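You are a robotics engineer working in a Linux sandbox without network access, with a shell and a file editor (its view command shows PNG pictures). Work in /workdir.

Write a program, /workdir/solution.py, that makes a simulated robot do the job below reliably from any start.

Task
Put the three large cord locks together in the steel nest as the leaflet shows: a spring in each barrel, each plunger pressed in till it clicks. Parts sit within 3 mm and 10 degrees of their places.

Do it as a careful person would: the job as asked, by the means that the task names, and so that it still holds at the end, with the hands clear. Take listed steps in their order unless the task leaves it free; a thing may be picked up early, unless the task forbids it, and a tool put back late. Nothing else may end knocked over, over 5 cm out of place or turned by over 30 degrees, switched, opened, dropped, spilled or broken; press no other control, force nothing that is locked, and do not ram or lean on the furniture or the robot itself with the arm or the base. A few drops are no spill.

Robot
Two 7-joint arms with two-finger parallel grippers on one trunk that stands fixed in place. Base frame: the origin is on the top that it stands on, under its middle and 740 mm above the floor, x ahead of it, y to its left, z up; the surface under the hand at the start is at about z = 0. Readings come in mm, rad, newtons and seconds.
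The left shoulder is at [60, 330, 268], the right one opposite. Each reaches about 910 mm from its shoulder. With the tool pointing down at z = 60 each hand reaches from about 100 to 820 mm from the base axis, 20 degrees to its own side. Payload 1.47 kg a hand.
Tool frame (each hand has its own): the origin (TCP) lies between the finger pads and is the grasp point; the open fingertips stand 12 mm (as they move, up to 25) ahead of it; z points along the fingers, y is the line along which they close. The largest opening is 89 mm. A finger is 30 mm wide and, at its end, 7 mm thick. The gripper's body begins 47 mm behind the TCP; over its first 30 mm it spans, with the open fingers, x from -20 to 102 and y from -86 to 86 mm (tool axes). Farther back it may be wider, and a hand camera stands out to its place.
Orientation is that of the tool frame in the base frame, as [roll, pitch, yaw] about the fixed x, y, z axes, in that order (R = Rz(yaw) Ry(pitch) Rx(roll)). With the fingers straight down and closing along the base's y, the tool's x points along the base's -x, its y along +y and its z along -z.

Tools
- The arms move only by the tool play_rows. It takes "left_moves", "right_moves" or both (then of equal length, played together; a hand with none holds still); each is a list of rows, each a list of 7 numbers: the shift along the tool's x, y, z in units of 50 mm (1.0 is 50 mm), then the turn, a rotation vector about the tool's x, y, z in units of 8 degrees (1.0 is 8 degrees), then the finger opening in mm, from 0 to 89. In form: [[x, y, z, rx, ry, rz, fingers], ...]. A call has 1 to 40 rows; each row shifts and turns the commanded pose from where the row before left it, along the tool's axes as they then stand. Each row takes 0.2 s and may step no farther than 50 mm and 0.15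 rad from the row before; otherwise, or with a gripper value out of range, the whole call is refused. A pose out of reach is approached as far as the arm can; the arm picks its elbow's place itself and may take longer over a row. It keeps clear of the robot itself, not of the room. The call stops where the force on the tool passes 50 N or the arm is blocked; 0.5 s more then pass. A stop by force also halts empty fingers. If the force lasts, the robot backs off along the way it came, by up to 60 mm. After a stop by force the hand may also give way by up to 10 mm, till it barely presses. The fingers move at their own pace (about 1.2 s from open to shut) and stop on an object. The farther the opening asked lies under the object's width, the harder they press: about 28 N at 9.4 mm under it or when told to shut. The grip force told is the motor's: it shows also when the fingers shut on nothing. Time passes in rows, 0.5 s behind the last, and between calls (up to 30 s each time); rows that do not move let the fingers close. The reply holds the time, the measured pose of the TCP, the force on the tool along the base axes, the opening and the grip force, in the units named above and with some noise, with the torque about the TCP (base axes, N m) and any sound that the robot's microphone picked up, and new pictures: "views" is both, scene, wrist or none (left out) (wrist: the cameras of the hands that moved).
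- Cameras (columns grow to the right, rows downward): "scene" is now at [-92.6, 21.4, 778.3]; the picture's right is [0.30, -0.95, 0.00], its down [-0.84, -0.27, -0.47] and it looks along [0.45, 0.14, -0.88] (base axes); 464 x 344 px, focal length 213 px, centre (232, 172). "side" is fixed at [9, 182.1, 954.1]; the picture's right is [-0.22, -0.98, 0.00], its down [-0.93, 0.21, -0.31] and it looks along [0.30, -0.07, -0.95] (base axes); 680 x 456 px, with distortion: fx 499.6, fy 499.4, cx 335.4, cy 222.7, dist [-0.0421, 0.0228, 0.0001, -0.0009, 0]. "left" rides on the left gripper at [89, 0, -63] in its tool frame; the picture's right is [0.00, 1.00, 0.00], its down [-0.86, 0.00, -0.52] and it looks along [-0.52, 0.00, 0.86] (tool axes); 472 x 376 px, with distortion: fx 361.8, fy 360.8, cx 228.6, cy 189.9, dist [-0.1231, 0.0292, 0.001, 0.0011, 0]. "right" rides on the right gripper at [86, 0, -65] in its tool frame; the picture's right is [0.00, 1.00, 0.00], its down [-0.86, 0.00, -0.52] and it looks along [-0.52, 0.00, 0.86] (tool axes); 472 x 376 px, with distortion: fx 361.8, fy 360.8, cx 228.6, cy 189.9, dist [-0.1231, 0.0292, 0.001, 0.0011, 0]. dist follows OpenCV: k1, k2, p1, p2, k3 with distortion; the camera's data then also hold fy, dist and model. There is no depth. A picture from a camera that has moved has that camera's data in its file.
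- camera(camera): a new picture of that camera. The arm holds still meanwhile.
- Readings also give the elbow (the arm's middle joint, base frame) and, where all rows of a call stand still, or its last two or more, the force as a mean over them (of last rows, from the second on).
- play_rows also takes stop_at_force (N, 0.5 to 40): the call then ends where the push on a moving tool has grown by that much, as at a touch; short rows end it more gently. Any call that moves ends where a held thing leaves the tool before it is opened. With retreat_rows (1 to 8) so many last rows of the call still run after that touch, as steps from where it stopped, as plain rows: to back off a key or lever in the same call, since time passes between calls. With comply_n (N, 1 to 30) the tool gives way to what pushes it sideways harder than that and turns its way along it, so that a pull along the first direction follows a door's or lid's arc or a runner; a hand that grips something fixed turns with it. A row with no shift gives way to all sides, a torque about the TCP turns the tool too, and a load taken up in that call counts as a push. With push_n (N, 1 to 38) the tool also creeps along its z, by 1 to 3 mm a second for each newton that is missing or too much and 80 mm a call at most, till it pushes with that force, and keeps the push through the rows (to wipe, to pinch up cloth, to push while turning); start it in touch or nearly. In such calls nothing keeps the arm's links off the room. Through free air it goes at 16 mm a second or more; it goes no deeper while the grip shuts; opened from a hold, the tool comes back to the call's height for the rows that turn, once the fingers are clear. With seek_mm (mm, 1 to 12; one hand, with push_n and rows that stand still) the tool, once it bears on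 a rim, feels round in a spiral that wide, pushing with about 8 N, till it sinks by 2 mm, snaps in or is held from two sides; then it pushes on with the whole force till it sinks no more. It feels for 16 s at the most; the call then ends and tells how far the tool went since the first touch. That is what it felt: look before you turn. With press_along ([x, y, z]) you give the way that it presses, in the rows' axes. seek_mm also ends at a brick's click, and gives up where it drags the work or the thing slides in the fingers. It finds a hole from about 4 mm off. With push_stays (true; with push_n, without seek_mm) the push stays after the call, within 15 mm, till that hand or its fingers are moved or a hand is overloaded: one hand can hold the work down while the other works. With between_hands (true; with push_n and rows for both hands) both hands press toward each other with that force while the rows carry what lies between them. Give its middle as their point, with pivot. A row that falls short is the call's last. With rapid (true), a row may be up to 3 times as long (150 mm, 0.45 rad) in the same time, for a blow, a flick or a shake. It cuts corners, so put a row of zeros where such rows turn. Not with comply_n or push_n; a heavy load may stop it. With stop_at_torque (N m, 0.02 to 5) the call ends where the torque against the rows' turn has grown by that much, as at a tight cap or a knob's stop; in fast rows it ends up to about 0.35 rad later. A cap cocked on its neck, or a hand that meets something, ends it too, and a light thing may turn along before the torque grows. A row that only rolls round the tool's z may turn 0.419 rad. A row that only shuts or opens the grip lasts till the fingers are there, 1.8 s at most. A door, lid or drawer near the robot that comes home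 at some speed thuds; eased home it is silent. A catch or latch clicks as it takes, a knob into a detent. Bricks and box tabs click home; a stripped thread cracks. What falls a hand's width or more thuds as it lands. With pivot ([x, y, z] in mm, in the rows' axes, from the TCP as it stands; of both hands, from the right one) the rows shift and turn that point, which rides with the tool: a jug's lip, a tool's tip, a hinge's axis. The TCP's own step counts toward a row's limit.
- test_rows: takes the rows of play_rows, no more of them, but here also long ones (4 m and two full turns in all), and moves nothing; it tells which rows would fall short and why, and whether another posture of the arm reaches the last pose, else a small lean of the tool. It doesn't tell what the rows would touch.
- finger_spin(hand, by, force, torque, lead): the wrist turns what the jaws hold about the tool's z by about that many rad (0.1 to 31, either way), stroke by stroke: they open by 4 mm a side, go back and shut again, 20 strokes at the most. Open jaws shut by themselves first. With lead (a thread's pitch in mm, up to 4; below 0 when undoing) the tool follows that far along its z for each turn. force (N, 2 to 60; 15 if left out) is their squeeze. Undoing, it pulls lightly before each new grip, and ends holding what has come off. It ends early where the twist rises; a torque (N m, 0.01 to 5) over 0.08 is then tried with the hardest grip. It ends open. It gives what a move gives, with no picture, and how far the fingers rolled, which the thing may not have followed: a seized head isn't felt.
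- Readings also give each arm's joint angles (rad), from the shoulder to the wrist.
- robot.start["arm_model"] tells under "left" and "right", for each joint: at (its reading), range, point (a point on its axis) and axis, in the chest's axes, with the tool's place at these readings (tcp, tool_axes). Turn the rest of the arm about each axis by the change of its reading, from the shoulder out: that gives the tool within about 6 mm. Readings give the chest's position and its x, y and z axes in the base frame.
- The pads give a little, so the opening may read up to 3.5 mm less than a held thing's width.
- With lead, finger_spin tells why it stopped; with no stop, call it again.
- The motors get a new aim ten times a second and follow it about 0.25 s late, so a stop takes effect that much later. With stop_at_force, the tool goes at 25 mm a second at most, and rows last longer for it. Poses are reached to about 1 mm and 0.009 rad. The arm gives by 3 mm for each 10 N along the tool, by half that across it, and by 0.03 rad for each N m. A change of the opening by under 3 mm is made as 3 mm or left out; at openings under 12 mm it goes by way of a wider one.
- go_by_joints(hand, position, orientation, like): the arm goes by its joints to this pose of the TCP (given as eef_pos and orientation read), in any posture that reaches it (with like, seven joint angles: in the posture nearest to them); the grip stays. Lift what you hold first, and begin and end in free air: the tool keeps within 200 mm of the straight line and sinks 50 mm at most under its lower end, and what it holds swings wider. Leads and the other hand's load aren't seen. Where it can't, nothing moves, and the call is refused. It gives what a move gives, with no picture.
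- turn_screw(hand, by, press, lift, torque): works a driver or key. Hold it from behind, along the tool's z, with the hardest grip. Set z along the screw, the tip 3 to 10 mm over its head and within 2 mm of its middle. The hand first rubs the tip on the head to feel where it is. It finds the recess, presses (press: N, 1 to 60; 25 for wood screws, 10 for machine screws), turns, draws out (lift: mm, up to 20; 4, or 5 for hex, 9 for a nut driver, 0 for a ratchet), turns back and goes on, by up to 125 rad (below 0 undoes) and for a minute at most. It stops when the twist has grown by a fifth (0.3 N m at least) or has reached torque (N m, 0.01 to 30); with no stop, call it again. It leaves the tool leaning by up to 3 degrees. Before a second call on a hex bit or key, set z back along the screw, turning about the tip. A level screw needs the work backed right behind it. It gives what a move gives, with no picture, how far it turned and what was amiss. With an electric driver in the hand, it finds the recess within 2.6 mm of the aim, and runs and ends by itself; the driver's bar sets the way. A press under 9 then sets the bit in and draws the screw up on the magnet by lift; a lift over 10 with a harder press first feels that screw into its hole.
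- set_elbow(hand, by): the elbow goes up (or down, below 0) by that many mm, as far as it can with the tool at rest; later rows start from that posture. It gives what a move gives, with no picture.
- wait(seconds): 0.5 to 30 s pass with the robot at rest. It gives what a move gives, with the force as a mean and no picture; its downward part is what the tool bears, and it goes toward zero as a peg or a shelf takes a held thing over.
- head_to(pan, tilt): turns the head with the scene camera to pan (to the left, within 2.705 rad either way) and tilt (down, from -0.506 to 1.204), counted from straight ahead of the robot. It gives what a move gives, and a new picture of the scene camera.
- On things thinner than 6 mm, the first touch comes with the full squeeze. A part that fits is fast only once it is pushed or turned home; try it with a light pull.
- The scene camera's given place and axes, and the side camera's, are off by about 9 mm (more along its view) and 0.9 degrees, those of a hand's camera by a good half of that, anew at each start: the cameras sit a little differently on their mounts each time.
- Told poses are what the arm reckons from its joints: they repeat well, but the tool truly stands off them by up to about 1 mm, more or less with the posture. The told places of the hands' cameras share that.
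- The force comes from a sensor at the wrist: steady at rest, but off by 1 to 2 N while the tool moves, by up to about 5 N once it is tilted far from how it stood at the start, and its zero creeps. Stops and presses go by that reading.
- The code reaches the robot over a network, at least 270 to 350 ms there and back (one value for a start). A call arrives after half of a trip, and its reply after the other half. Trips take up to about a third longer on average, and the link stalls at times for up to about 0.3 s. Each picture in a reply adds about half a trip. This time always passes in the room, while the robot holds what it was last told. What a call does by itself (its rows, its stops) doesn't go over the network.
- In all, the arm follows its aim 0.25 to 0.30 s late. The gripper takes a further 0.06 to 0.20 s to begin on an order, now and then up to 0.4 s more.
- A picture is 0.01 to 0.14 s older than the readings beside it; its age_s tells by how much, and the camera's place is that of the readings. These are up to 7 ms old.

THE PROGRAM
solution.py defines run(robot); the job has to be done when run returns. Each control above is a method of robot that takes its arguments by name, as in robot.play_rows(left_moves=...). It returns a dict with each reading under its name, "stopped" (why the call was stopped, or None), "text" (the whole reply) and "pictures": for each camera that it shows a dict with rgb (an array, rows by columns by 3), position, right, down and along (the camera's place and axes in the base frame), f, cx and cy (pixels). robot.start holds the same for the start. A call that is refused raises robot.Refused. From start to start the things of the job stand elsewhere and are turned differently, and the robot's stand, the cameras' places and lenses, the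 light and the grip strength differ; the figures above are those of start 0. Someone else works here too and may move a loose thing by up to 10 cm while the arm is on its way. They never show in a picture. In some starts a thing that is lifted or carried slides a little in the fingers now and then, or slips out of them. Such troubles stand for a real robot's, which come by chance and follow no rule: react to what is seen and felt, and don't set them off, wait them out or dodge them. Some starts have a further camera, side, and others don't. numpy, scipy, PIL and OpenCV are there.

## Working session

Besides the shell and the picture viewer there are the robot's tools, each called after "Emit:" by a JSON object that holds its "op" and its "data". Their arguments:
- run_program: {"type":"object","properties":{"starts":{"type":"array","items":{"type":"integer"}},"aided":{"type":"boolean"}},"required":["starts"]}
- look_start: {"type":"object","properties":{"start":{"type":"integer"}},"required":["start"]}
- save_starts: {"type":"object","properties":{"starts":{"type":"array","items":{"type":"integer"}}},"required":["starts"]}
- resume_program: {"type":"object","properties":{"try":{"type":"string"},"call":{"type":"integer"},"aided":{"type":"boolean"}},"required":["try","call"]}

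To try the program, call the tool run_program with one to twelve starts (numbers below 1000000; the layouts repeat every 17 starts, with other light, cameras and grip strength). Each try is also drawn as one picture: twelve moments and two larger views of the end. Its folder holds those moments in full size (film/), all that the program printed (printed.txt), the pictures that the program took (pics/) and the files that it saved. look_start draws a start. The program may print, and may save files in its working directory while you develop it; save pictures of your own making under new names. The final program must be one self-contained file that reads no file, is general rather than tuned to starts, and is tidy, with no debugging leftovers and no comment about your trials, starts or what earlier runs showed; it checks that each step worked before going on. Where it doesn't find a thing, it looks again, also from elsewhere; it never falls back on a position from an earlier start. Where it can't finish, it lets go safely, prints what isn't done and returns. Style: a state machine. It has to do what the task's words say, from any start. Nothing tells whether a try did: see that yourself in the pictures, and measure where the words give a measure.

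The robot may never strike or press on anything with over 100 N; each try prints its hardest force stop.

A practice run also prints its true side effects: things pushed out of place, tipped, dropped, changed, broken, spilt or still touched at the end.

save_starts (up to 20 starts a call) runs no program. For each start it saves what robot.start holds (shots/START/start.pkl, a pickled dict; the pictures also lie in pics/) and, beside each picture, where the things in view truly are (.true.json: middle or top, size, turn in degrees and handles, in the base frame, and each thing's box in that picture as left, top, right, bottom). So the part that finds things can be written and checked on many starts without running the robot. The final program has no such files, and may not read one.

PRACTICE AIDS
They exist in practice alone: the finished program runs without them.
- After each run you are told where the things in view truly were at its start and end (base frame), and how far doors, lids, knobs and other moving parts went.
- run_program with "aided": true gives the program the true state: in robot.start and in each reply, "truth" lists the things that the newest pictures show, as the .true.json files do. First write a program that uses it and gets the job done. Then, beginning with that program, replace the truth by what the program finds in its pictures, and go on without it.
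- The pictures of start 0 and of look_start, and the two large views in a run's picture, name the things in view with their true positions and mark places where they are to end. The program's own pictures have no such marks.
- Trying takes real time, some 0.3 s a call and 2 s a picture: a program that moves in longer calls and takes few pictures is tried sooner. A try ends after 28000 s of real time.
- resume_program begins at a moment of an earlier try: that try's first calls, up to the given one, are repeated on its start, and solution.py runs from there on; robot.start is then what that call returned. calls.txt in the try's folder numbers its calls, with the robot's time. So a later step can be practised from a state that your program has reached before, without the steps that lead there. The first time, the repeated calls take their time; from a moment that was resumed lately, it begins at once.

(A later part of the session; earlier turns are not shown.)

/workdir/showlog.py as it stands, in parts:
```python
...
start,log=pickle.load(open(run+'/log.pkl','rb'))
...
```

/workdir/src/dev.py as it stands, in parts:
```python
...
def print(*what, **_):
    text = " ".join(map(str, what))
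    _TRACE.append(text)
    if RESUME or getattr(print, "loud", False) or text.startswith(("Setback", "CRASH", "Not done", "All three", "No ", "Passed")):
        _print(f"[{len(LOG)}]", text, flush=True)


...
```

```bash
cd /workdir && python3 - <<'E'
import pickle
for run,name,a in (('038_start118','plunger',190),('038_start106','spring',112)):
    s,l=pickle.load(open(f'runs/{run}/log.pkl','rb'))
    last=None
    for k,(n,x,r) in enumerate(l):
        if k<a or isinstance(r,str) or n!='camera': continue
        t=[(t['centre'],t['tilt'],t['yaw']) for t in r['truth'] if name in t['name'] and 'rack' not in t['name'] and not(name=='plunger' and t['centre'][2]>35) and not (name=='spring' and t['centre'][2]==17)]
        if t and t!=last: print(run,k+1,t); last=t
E
cat showlog.py pics.py
```

```text
038_start118 200 [([230.0, -498.0, 6.0], 84, 105.0), ([191.0, -35.0, 15.0], 180, 74.0)]
038_start118 213 [([191.0, -35.0, 15.0], 180, 74.0)]
038_start118 244 [([191.0, -44.0, 15.0], 180, 70.0)]
038_start118 255 [([191.0, -86.0, 15.0], 180, 58.0)]
038_start118 266 [([191.0, -128.0, 15.0], 180, 57.0)]
038_start118 278 [([152.0, -129.0, 15.0], 180, 72.0)]
038_start118 291 [([111.0, -129.0, 15.0], 180, 73.0)]
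038_start118 309 [([92.0, -128.0, 15.0], 180, 75.0)]
038_start118 326 [([54.0, -128.0, 15.0], 180, 76.0)]
038_start118 365 [([87.0, -132.0, 15.0], 180, 71.0)]
038_start118 405 [([121.0, -134.0, 15.0], 180, 72.0)]
038_start118 423 [([155.0, -135.0, 15.0], 180, 72.0)]
038_start118 446 [([194.0, -132.0, 15.0], 180, 78.0)]
038_start106 117 [([179.0, -332.0, 7.0], 0, -102.0)]
038_start106 127 [([125.0, -257.0, 7.0], 0, -94.0)]
"""showlog.py RUN first last [full]"""
import sys,pickle,glob,numpy as np
np.set_printoptions(precision=2,suppress=True,linewidth=200)
run=sorted(glob.glob(f'runs/{sys.argv[1]}*'))[0]
start,log=pickle.load(open(run+'/log.pkl','rb'))
lo,hi=int(sys.argv[2]),int(sys.argv[3])
known=('time_s','left_','right_','chest','head pan','left joints','right joints')
for i,(n,a,r) in enumerate(log,1):
    if lo<=i<=hi:
        if isinstance(r,str): print(i,n,'REFUSED',r); continue
        if n=='camera': print(i,n,a); continue
        side=a.get('hand') or ('left' if 'left_moves' in a else 'right')
        opts={k:v for k,v in a.items() if 'moves' not in k and k not in('like','position','orientation','hand')}
        rows=a.get(side+'_moves')
        extra=[l for l in r['text'].split('\n') if not l.startswith(known)]
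        print(i,n,side,len(rows) if rows else '',opts,'t=%.1f'%r['time_s'],r[side+'_eef_pos'],'F',r[side+'_force'],'w',r[side+'_gripper_width'],r['stopped'],extra)
"""pics.py RUN first last [scale cols [x0 y0 x1 y1]]: plain pictures of a log"""
import sys,pickle,glob,numpy as np,cv2
run=sorted(glob.glob(f'runs/{sys.argv[1]}*'))[0]
start,log=pickle.load(open(run+'/log.pkl','rb'))
lo,hi=int(sys.argv[2]),int(sys.argv[3]); K=float(sys.argv[4]) if len(sys.argv)>4 else 1; C=int(sys.argv[5]) if len(sys.argv)>5 else 4
box=list(map(int,sys.argv[6:10])) or [0,0,472,376]
ims=[]
for i,(n,a,r) in enumerate(log,1):
    if lo<=i<=hi and n=='camera':
        im=np.ascontiguousarray(list(r['pictures'].values())[0]['rgb'][box[1]:box[3],box[0]:box[2],::-1]).astype(np.uint8)
        im=cv2.resize(im,None,fx=K,fy=K,interpolation=cv2.INTER_CUBIC); cv2.putText(im,str(i),(3,15),0,0.5,(0,0,255),1); ims.append(im)
while len(ims)%C: ims.append(ims[0]*0)
cv2.imwrite('v/m.png',np.vstack([np.hstack(ims[i:i+C]) for i in range(0,len(ims),C)]))
```

```bash
cd /workdir && ls && ls runs | tail -15 && wc -l src/*.py && cat build.sh
```

```text
bak
build.sh
cal1.pkl
cal1.py
cal2.pkl
cal2.py
cal3.py
core.py
crop.py
ed.py
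kin0.py
mont.py
nestset.py
ortho.py
ov.py
ov2.py
p1.py
p2.py
p3.py
p4.py
p5.py
pics
pics.py
prof.py
refus.py
replay.py
runs
shots
showlog.py
solution.py
src
start0
stats.py
summ.py
t1.py
t10.py
t11.py
t12.py
t13.py
t14.py
t15.py
t16.py
t17.py
t18.py
t19.py
t2.py
t20.py
t21.py
t22.py
t23.py
t3.py
t30.py
t31.py
t32.py
t33.py
t34.py
t35.py
t36.py
t37.py
t38.py
t39.py
t4.py
t40.py
t41.py
t4all.sh
t5.py
t6.py
t7.py
t8.py
t9.py
trunk.py
v
viz.py
035_start0
036_start7
037_start7
038_start102
038_start103
038_start104
038_start105
038_start106
038_start107
038_start108
038_start109
038_start112
038_start114
038_start116
038_start118
    23 src/00_head.py
   111 src/10_geom.py
   161 src/20_arm.py
   140 src/25_shapes.py
   211 src/30_view.py
   196 src/40_find.py
   179 src/50_bench.py
   288 src/60_hand.py
    92 src/65_measure.py
   304 src/70_plan.py
    65 src/75_tip.py
   609 src/80_job.py
   113 src/dev.py
    24 src/e1.py
    38 src/e2.py
    48 src/e3.py
     8 src/h0.py
    20 src/h1.py
    21 src/h2.py
     8 src/h3.py
    31 src/h4.py
    51 src/h5.py
   112 src/h6.py
    13 src/h7.py
     9 src/h8.py
    63 src/xarm.py
    44 src/xbase.py
   108 src/xvis.py
  3090 total
#!/bin/bash
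# build.sh [extra files]: concatenates src/NN_*.py (+ extras) into solution.py
cd /workdir; cat src/[0-9][0-9]_*.py "$@" > solution.py; cat src/[0-9][0-9]_*.py > core.py
```

```bash
cd /workdir && cat src/70_plan.py src/75_tip.py
```

```text
# ---------------------------------------------------------------- planning a part's way

HOVER_OVER_TABLE, HOVER_OVER_NEST = 52.0, 72.0
FINGER_CORNER, FINGER_ROUNDING = 12.0, 3.85    # where the fingertip's corners are, and their radius
OPEN_TO_LEAVE = 5.0

# Ways to vary a pinch: the tool's pitch in degrees, how far the part is from the fingertip's middle, and the cost.
LEVEL_PINCHES = ((0, 0, 0), (0, 4, 0.15), (0, 8, 0.4), (0, 9.5, 0.6), (0, 11, 0.9), (0, 12.5, 1.5), (0, 14, 3.0))
CORNER_PINCHES = ((20, 12, 0.9), (32, 12, 1.3), (45, 12, 2.0))
LEANING_PINCHES = ((15, 6, 0.5), (32, 9, 1.2), (30, 14, 2.5))
# Ways to push a part: the tool's heading from the stroke in degrees, the opening, where along the tool's y the pushing
# face lies, how far ahead of the tool's axis it is, its half width, and the cost.
SWEEP_STYLES = ((90, 0, 0, 7, 14, 0), (0, 0, 0, 15, 6, 1), (0, 28, 17.5, 15, 3, 1.5), (0, 28, -17.5, 15, 3, 1.5))
SWEEP = 26.0


@dataclass
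class Grasp:
    pose: np.ndarray
    width: float
    cost: float
    opening: float = 0.0
    entry: np.ndarray = None    # where the fingers come down, if need be a little beside the pose


@dataclass
class Target:
    """Where to let a part go: the poses to try, lowest first. On the table it is also known as a resting part."""
    poses: list
    cost: float = 0.0
    resting: Part = None

    def suits(self, load):
        """Whether the fingers would point down far enough, and close along a level line."""
        _, closing, pointing = (self.poses[0] @ inv(load.in_tool))[2, :3]
        return abs(closing) < 0.1 and pointing < -math.cos(rad(68 if self.resting else 57))


@dataclass
class Plan:
    hand: Hand
    part: Part
    grasp: Grasp
    target: Target
    cost: float


def pinch_pose(point, yaw, pitch, across, width):
    """The tool's pose with `point` just behind the fingertips, `across` from their middle."""
    turn = tool_turn(yaw, pitch)
    return frame(turn, point - turn @ [across, 0, tip_reach(width) - FINGER_ROUNDING])


def pinches(point, yaw, width, cost, styles):
    """Grasps at a point, with the camera on either side and the fingers shifted or leaning either way."""
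    for turn, (pitch, across, more) in itertools.product((0, np.pi), styles):
        for sign in (1, -1) if across else (1,):
            yield Grasp(pinch_pose(point, yaw + turn, sign * rad(pitch), -sign * across, width), width, cost + more)


def standing_grasps(part):
    shape, heading = part.shape, yaw_of(part.spot)
    point = apply(part.spot, UP * (shape.height - shape.bite + FINGER_ROUNDING))
    length, width, _ = np.ptp(shape.solids[0 if part.rest == "inverted" else -1], axis=0)
    ways = [(yaw, width, 0) for yaw in range(0, 180, 15)] if shape is SPRING else [(0, width, 0), (90, length, 2)]
    for yaw, size, cost in ways:
        yield from pinches(point, heading + rad(yaw), size, cost, LEVEL_PINCHES + CORNER_PINCHES + LEANING_PINCHES)


def lying_grasps(part):
    shape, heading = part.shape, yaw_of(part.spot)
    foot_width, width = (np.ptp(shape.solids[k], axis=0)[int(part.rest == "edge")] for k in (0, -1))

    def at(station):
        return np.r_[apply(part.pose, UP * station)[:2], part.spot[2, 3] + FINGER_ROUNDING + 0.8]

    # With a corner of the fingers at its top and the tool leaning far over, a part can be stood up in one go.
    for end in (0, 1) if shape is SPRING else (0,):
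        point = at(shape.station if end else shape.height - shape.station)
        for turn, pitch, cost in ((0, 55, 0), (0, 63, 0.3), (0, 47, 0.3), (0, 40, 0.8), (1, -30, 2)):
            across = -math.copysign(FINGER_CORNER, pitch)
            yield Grasp(pinch_pose(point, heading + (turn + end) * np.pi, rad(pitch), across, width), width, cost)
    styles = LEVEL_PINCHES + CORNER_PINCHES
    yield from pinches(at(shape.height * (0.86 if shape is PLUNGER else 0.5)), heading, width, 0, styles)
    yield from pinches(at(shape.height / 2), heading + np.pi / 2, shape.height, 1.2, styles)
    for grasp in pinches(at(5), heading, foot_width, 1.0, LEVEL_PINCHES):
        if apply(inv(part.pose), grasp.pose[:3, 3])[2] < 0:
            yield grasp


def rising_beside(part, boxes):
    return [box for box in boxes if box.corners[:, 2].max() > part.spot[2, 3] + 1]


def roomy_grasps(part, boxes):
    """The grasps that keep the fingers, open and shut, off what stands round a part; tight ones cost more.

    Hard by a wall the fingers come down beside their place and slide in, which may ease a light thing back a hair.
    """
    boxes = rising_beside(part, boxes)
    walls, firm = Obstacles(boxes), Obstacles([box.with_margin(-2) if box.light else box for box in boxes])
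    for grasp in lying_grasps(part) if part.lying else standing_grasps(part):
        if tool_room(grasp.pose, finger_spheres(round(grasp.width, 1)), firm) < -0.3:
            continue
        options, sideways = [], unit(np.cross(grasp.pose[:3, 1], UP))
        for play, aside, cost in ((9.0, 0, 0.0), (5.5, 0, 0.5), (9.0, 4, 1.8), (9.0, -4, 1.8)):
            spheres, entry = tool_spheres(grasp.width + play), shift(*aside * sideways) @ grasp.pose
            room = tool_room(entry, spheres, walls)
            if room >= 0 and (not aside or tool_room(grasp.pose, spheres, firm) >= 0):
                cost += grasp.cost + max(2.5 - room, 0)
                options.append(replace(grasp, cost=cost, opening=grasp.width + play, entry=entry))
                if room > 2:
                    break
        if options:
            yield min(options, key=lambda option: option.cost)


def sweeps(part, boxes):
    """Ways for the fingers to push a part along what hems it in: the cost, the opening and poses along the stroke."""
    boxes = rising_beside(part, boxes)
    walls, nearest = Obstacles(boxes), min(boxes, key=lambda box: Obstacles([box]).room(part.middle[None], 0))
    for heading in yaw_of(nearest.pose) + np.radians([0, 90, 180, 270]):
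        line = planar(*part.middle[:2], heading, part.spot[2, 3] + 1.8)
        room = walls.room(apply(line, corners(np.linspace(0, SWEEP + 10, 8), [0], [2]))[:, None], 0)
        if room.min() < min(room[0], 10) - 1:
            continue
        for (turn, opening, finger, front, half, cost), flip in itertools.product(SWEEP_STYLES, (0, 180)):
            tool = frame(tool_turn(rad(turn + flip))) @ shift(0, -finger, -tip_reach(opening))
            for aside in range(-half, half + 1):
                poses = [line @ shift(x - front, aside) @ tool for x in np.linspace(-part.shape.height / 2 - 6, SWEEP, 6)]
                gap = min(tool_room(pose, tool_spheres(opening), walls) for pose in poses)
                if gap >= 0:
                    yield cost + abs(aside) / half + max(1.5 - gap, 0) - 0.05 * min(room[-1], 20), opening, poses


def nest_targets(bench, part, pocket, grasp):
    """Where a part so grasped may be let go in a pocket."""
    if part.shape is not SPRING:
        levels = np.arange(3) * 3 + (POCKET_FLOOR if part.shape is BARREL else MOUTH - 14)
        return [Target([bench.pocket(pocket, z) @ planar(0, 0, yaw) for z in levels]) for yaw in (0, np.pi)]
    # A spring is the same all round and from both ends; the fingers best close across the bore's narrow way.
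    in_tool = inv(grasp.pose) @ part.pose
    stand = np.eye(4) if in_tool[2, 2] < 0 else frame(rot_x(np.pi), UP * SPRING.height)
    closing = inv(in_tool @ inv(stand))[:2, 1]
    across = np.pi / 2 - math.atan2(closing[1], closing[0])
    return [Target([bench.pocket(pocket, MOUTH - depth) @ planar(0, 0, across + yaw) @ stand for depth in (6, 4.5, 3)],
                   2.0 * math.sin(yaw) ** 2) for yaw in np.radians(np.arange(0, 360, 30))]


def fingertip_level(pose, opening):
    return apply(pose, corners((-15, 15), [0], [tip_reach(opening)]))[:, 2].min()


def hover(pose, level):
    """The tool's pose straight above, with the fingertips at a level."""
    return raised(pose, max(level - fingertip_level(pose, 15), 15))


def carrying_hover(pose, load, level):
    lowest = apply(pose @ load.in_tool, np.vstack(load.shape.solids))[:, 2].min()
    return hover(raised(pose, max(level - lowest - 15, 0)), level)


def hover_over(part, grasp):
    return hover(grasp.entry, part.spot[2, 3] + HOVER_OVER_TABLE)


def no_bias(hand, grasp):
    return 0.0


class Planner:
    """Finds hands, grasps and places that are within reach and clear of everything."""

    def __init__(self, bench, hands):
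        self.bench, self.hands = bench, hands
        self.chance, self.doubt = np.random.default_rng(1), 0.0

    def whim(self):
        """A chance cost, which grows with the setbacks so that a failed choice is not made over and over."""
        return self.doubt * self.chance.random()

    @staticmethod
    def descent(hand, pose, above, opening, obstacles, load=None):
        """The posture to hover in, and its cost, if the tool can come straight down from there to a pose."""
        fingers = tool_spheres(opening)
        if pose[2, 2] > -0.25 or any(tool_room(raised(pose, lift), fingers, obstacles) < 0 for lift in (0, 7, 15, 28)):
            return None, np.inf
        if tool_room(above, tool_spheres(opening, load), obstacles) < 3:
            return None, np.inf
        return hand.posture_for([above, pose], obstacles)

    def landing(self, hand, load, target, obstacles):
        """The lowest of a target's poses that the hand can bring its load to, the posture above it and the cost."""
        fingers = np.vstack([finger_spheres(load.width), tool_spheres(load.width + OPEN_TO_LEAVE)])
        for rank, release in enumerate(target.poses):
            pose = release @ inv(load.in_tool)
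            if target.resting:
                pose = raised(pose, max(0.5 - tool_room(pose, fingers, Obstacles([TABLE])), 0))
            if tool_room(pose, fingers, obstacles) >= 0:
                above = carrying_hover(pose, load, HOVER_OVER_TABLE if target.resting else HOVER_OVER_NEST)
                q, cost = self.descent(hand, pose, above, load.width + OPEN_TO_LEAVE, obstacles, load)
                drop, tilt = (pose @ load.in_tool)[2, 3] - release[2, 3], math.acos(np.clip(-pose[2, 2], -1, 1))
                cost += 0.5 * drop if target.resting else 9 * max(tilt - rad(40), 0)
                return release, q, cost + target.cost + 0.4 * rank
        return None, None, np.inf

    def best(self, part, targets, hands, lifted, bias=no_bias):
        """The cheapest plan that takes a part to one of `targets(grasp)`, or None."""
        boxes, best = self.bench.boxes(without=lifted), None
        worlds = {hand: hand.obstacles(boxes, hand.other.rest_posture) for hand in hands}
        options = [(grasp.cost + bias(hand, grasp) + self.whim(), hand, grasp)
                   for grasp in roomy_grasps(part, boxes) for hand in hands]
        for base, hand, grasp in sorted(options, key=lambda option: option[0]):
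            if best and base + 0.6 > best.cost:
                break
            load, obstacles = Load(part.shape, inv(grasp.pose) @ part.pose, grasp.width), worlds[hand]
            suitable = [target for target in targets(grasp) if target.suits(load)]
            if not suitable:
                continue
            base += self.descent(hand, grasp.entry, hover_over(part, grasp), grasp.opening, obstacles)[1]
            for target in sorted(suitable, key=lambda target: target.cost):
                if base + target.cost + 0.3 < (best.cost if best else np.inf):
                    cost = base + self.landing(hand, load, target, obstacles)[2]
                    if cost < (best.cost if best else np.inf):
                        best = Plan(hand, part, grasp, target, cost)
        return best

    def direct(self, part, pocket, hands, lifted, bias=no_bias):
        return self.best(part, lambda grasp: nest_targets(self.bench, part, pocket, grasp), hands, lifted, bias)

    def free_spots(self, lifted):
        """Places on the table with room all round, the handiest first."""
        obstacles = Obstacles([box for box in self.bench.boxes(without=lifted) if box is not TABLE])
        spots = grid(self.bench.nest, 300, 30, 10).reshape(-1, 3)
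        spots = spots[self.bench.on_table(spots, 120)]
        gaps = obstacles.room(spots[:, None], np.zeros(1))
        cost = norm(spots - self.bench.nest[:3, 3]) - 2.5 * np.minimum(gaps, 70) + 2 * np.maximum(260 - norm(spots), 0)
        chosen = []
        for spot in spots[np.argsort(cost)][gaps[np.argsort(cost)] > 35]:
            if all(norm(spot - other) > 70 for other in chosen):
                chosen.append(spot)
        return chosen[:6]

    def table_targets(self, shape, spot):
        rests = {BARREL: ["upright", "flat", "edge"], SPRING: ["upright", "flat"], PLUNGER: ["flat", "edge"]}[shape]
        for rest, yaw in itertools.product(rests, np.radians(np.arange(0, 360, 45))):
            resting = Part(shape, rest, planar(*spot[:2], yaw_of(self.bench.nest) + yaw))
            yield Target([resting.pose], 0.0, resting)

    def staged(self, part, pocket, bias):
        """A plan that sets a part down on the table so that it can go from there into the nest, or None."""
        if not self.best(part, lambda grasp: [Target([raised(part.pose, 60)], 0, part)], self.hands, part):
            return None
        for spot in self.free_spots(part):
            targets = []
            for target in self.table_targets(part.shape, spot):
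                onward = self.direct(target.resting, pocket, self.hands, part)
                if onward:
                    targets.append(replace(target, cost=onward.cost))
            plan = self.best(part, lambda grasp: targets, self.hands, part, bias)
            if plan:
                return plan
        return None

    def put_aside(self, hand):
        """A target on the table for what a hand holds, or None."""
        obstacles = hand.obstacles(self.bench.boxes(), hand.other.rest_posture)
        for spot in self.free_spots(None):
            options = [(self.landing(hand, hand.load, target, obstacles)[2], target)
                       for target in self.table_targets(hand.load.shape, spot) if target.suits(hand.load)]
            cost, target = min(options, key=lambda option: option[0], default=(np.inf, None))
            if np.isfinite(cost):
                return target
        return None

    def sweep(self, part):
        """The hand, its posture over the start, the opening and the poses of a stroke that frees a part, or None."""
        boxes = self.bench.boxes(without=part)
        worlds = {hand: hand.obstacles(boxes, hand.other.rest_posture) for hand in self.hands}
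        for _, opening, poses in sorted(sweeps(part, boxes), key=lambda sweep: sweep[0] + self.whim()):
            for hand, obstacles in worlds.items():
                q, _ = self.descent(hand, poses[0], hover(poses[0], HOVER_OVER_NEST), opening, obstacles)
                if q is not None and hand.can_glide(q, [poses[0], poses[-1]], obstacles):
                    return hand, q, opening, poses
        return None

    def plan(self, parts, pocket, bias):
        """A plan for one of the parts: straight into the nest if that is handy, or else by way of the table."""
        best = None
        for part in parts:
            plan = self.direct(part, pocket, self.hands, part, bias)
            best = plan if plan and not (best and best.cost < plan.cost) else best
            if best and best.cost < 2.5 + self.doubt:
                break
        if best and best.cost < 4.5 + self.doubt:
            return best
        for part in parts:
            staged = self.staged(part, pocket, bias)
            if staged and not (best and best.cost < staged.cost + 2):
                return staged
        return best


# ---------------------------------------------------------------- tipping a spring out of a pocket

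POCKET_END, POCKET_BEVEL = 10.45, 3.0    # from a pocket's middle to its end wall; the bevel round its mouth
FINGER_DEPTH = 9.2                       # how deep a fingertip's corner goes into the middle of a pocket
WALL_FRICTION = rad(22)
AHEAD = np.array([1.0, 0.0, 0.0])


def corner_pose(place, yaw, opening):
    """The tool's pose, leaning by half a right angle, with the lowest inner corner of one fingertip at a place.

    The place's x points to the other finger.
    """
    turn = tool_turn(yaw, np.pi / 4)
    side = np.sign(turn[:, 1] @ place[:3, 0])
    return frame(turn, place[:3, 3] - turn @ [-15, -side * opening / 2, tip_reach(opening)])


def tipping_path(depth):
    """The way of a fingertip that drags a standing spring up a pocket's end wall, over the bevel and onto the nest.

    Gives its place from the middle of the pocket's mouth, the way that it pushes and the spring's tilt in degrees.
    The push always runs through the point where the spring bears on the nest, so that the spring does not twist away.
    """
    lever, rise = SPRING.width / math.cos(WALL_FRICTION), SPRING.width * math.tan(WALL_FRICTION)
    rim = POCKET_END + POCKET_BEVEL
    bearings = np.array([(POCKET_END, rise - depth, 0), (POCKET_END, -POCKET_BEVEL, 0), (POCKET_END, -POCKET_BEVEL, 45),
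                         (rim, 0, 45), (rim, 0, 90), (rim + 11.5, 0, 90)])
    run = np.r_[0, np.cumsum(norm(np.diff(bearings, axis=0) * [1, 1, rad(lever)]))]
    for at in np.linspace(0, run[-1], round(run[-1] / 1.3)):
        x, z, tilt = (np.interp(at, run, column) for column in bearings.T)
        way = rot_y(rad(tilt) - WALL_FRICTION) @ AHEAD
        yield np.array([x, 0, z]) - lever * way, way, tilt


class Fingertip:
    """The lowest corner of one finger, steered by place and by force in the frame of a pocket's mouth."""

    def __init__(self, hand, mouth, yaw, opening):
        self.hand, self.mouth, self.yaw, self.opening = hand, mouth, yaw, opening
        self.give = mouth[:3, :3].T @ hand.arm.give(hand.q, mouth[:3, 3]) @ mouth[:3, :3]
        self.trim = np.zeros(3)

    def pose_at(self, *place):
        return corner_pose(self.mouth @ shift(*place), self.yaw, self.opening)

    def place_of(self, pose):
        return (inv(self.mouth) @ pose @ inv(self.pose_at()) @ self.mouth)[:3, 3]

    @property
    def force(self):
        return (self.hand.force - self.hand.idle_force) @ self.mouth[:3, :3]

    def set_trim(self):
        """Note how far the arm stands off its aim, apart from giving way to the force."""
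        self.trim = self.place_of(self.hand.aim) - self.place_of(self.hand.pose) + self.give @ self.force

    def push(self, place, way, strength):
        """Go to a place while pushing one way with a given force; gives the force reached."""
        self.hand.glide(self.pose_at(*place + strength * self.give @ way + self.trim), 1)
        miss, pressed = place - self.place_of(self.hand.pose), -self.force @ way
        self.trim += 0.5 * (miss - miss @ way * way) + 0.4 * (strength - pressed) * self.give @ way
        return pressed
```

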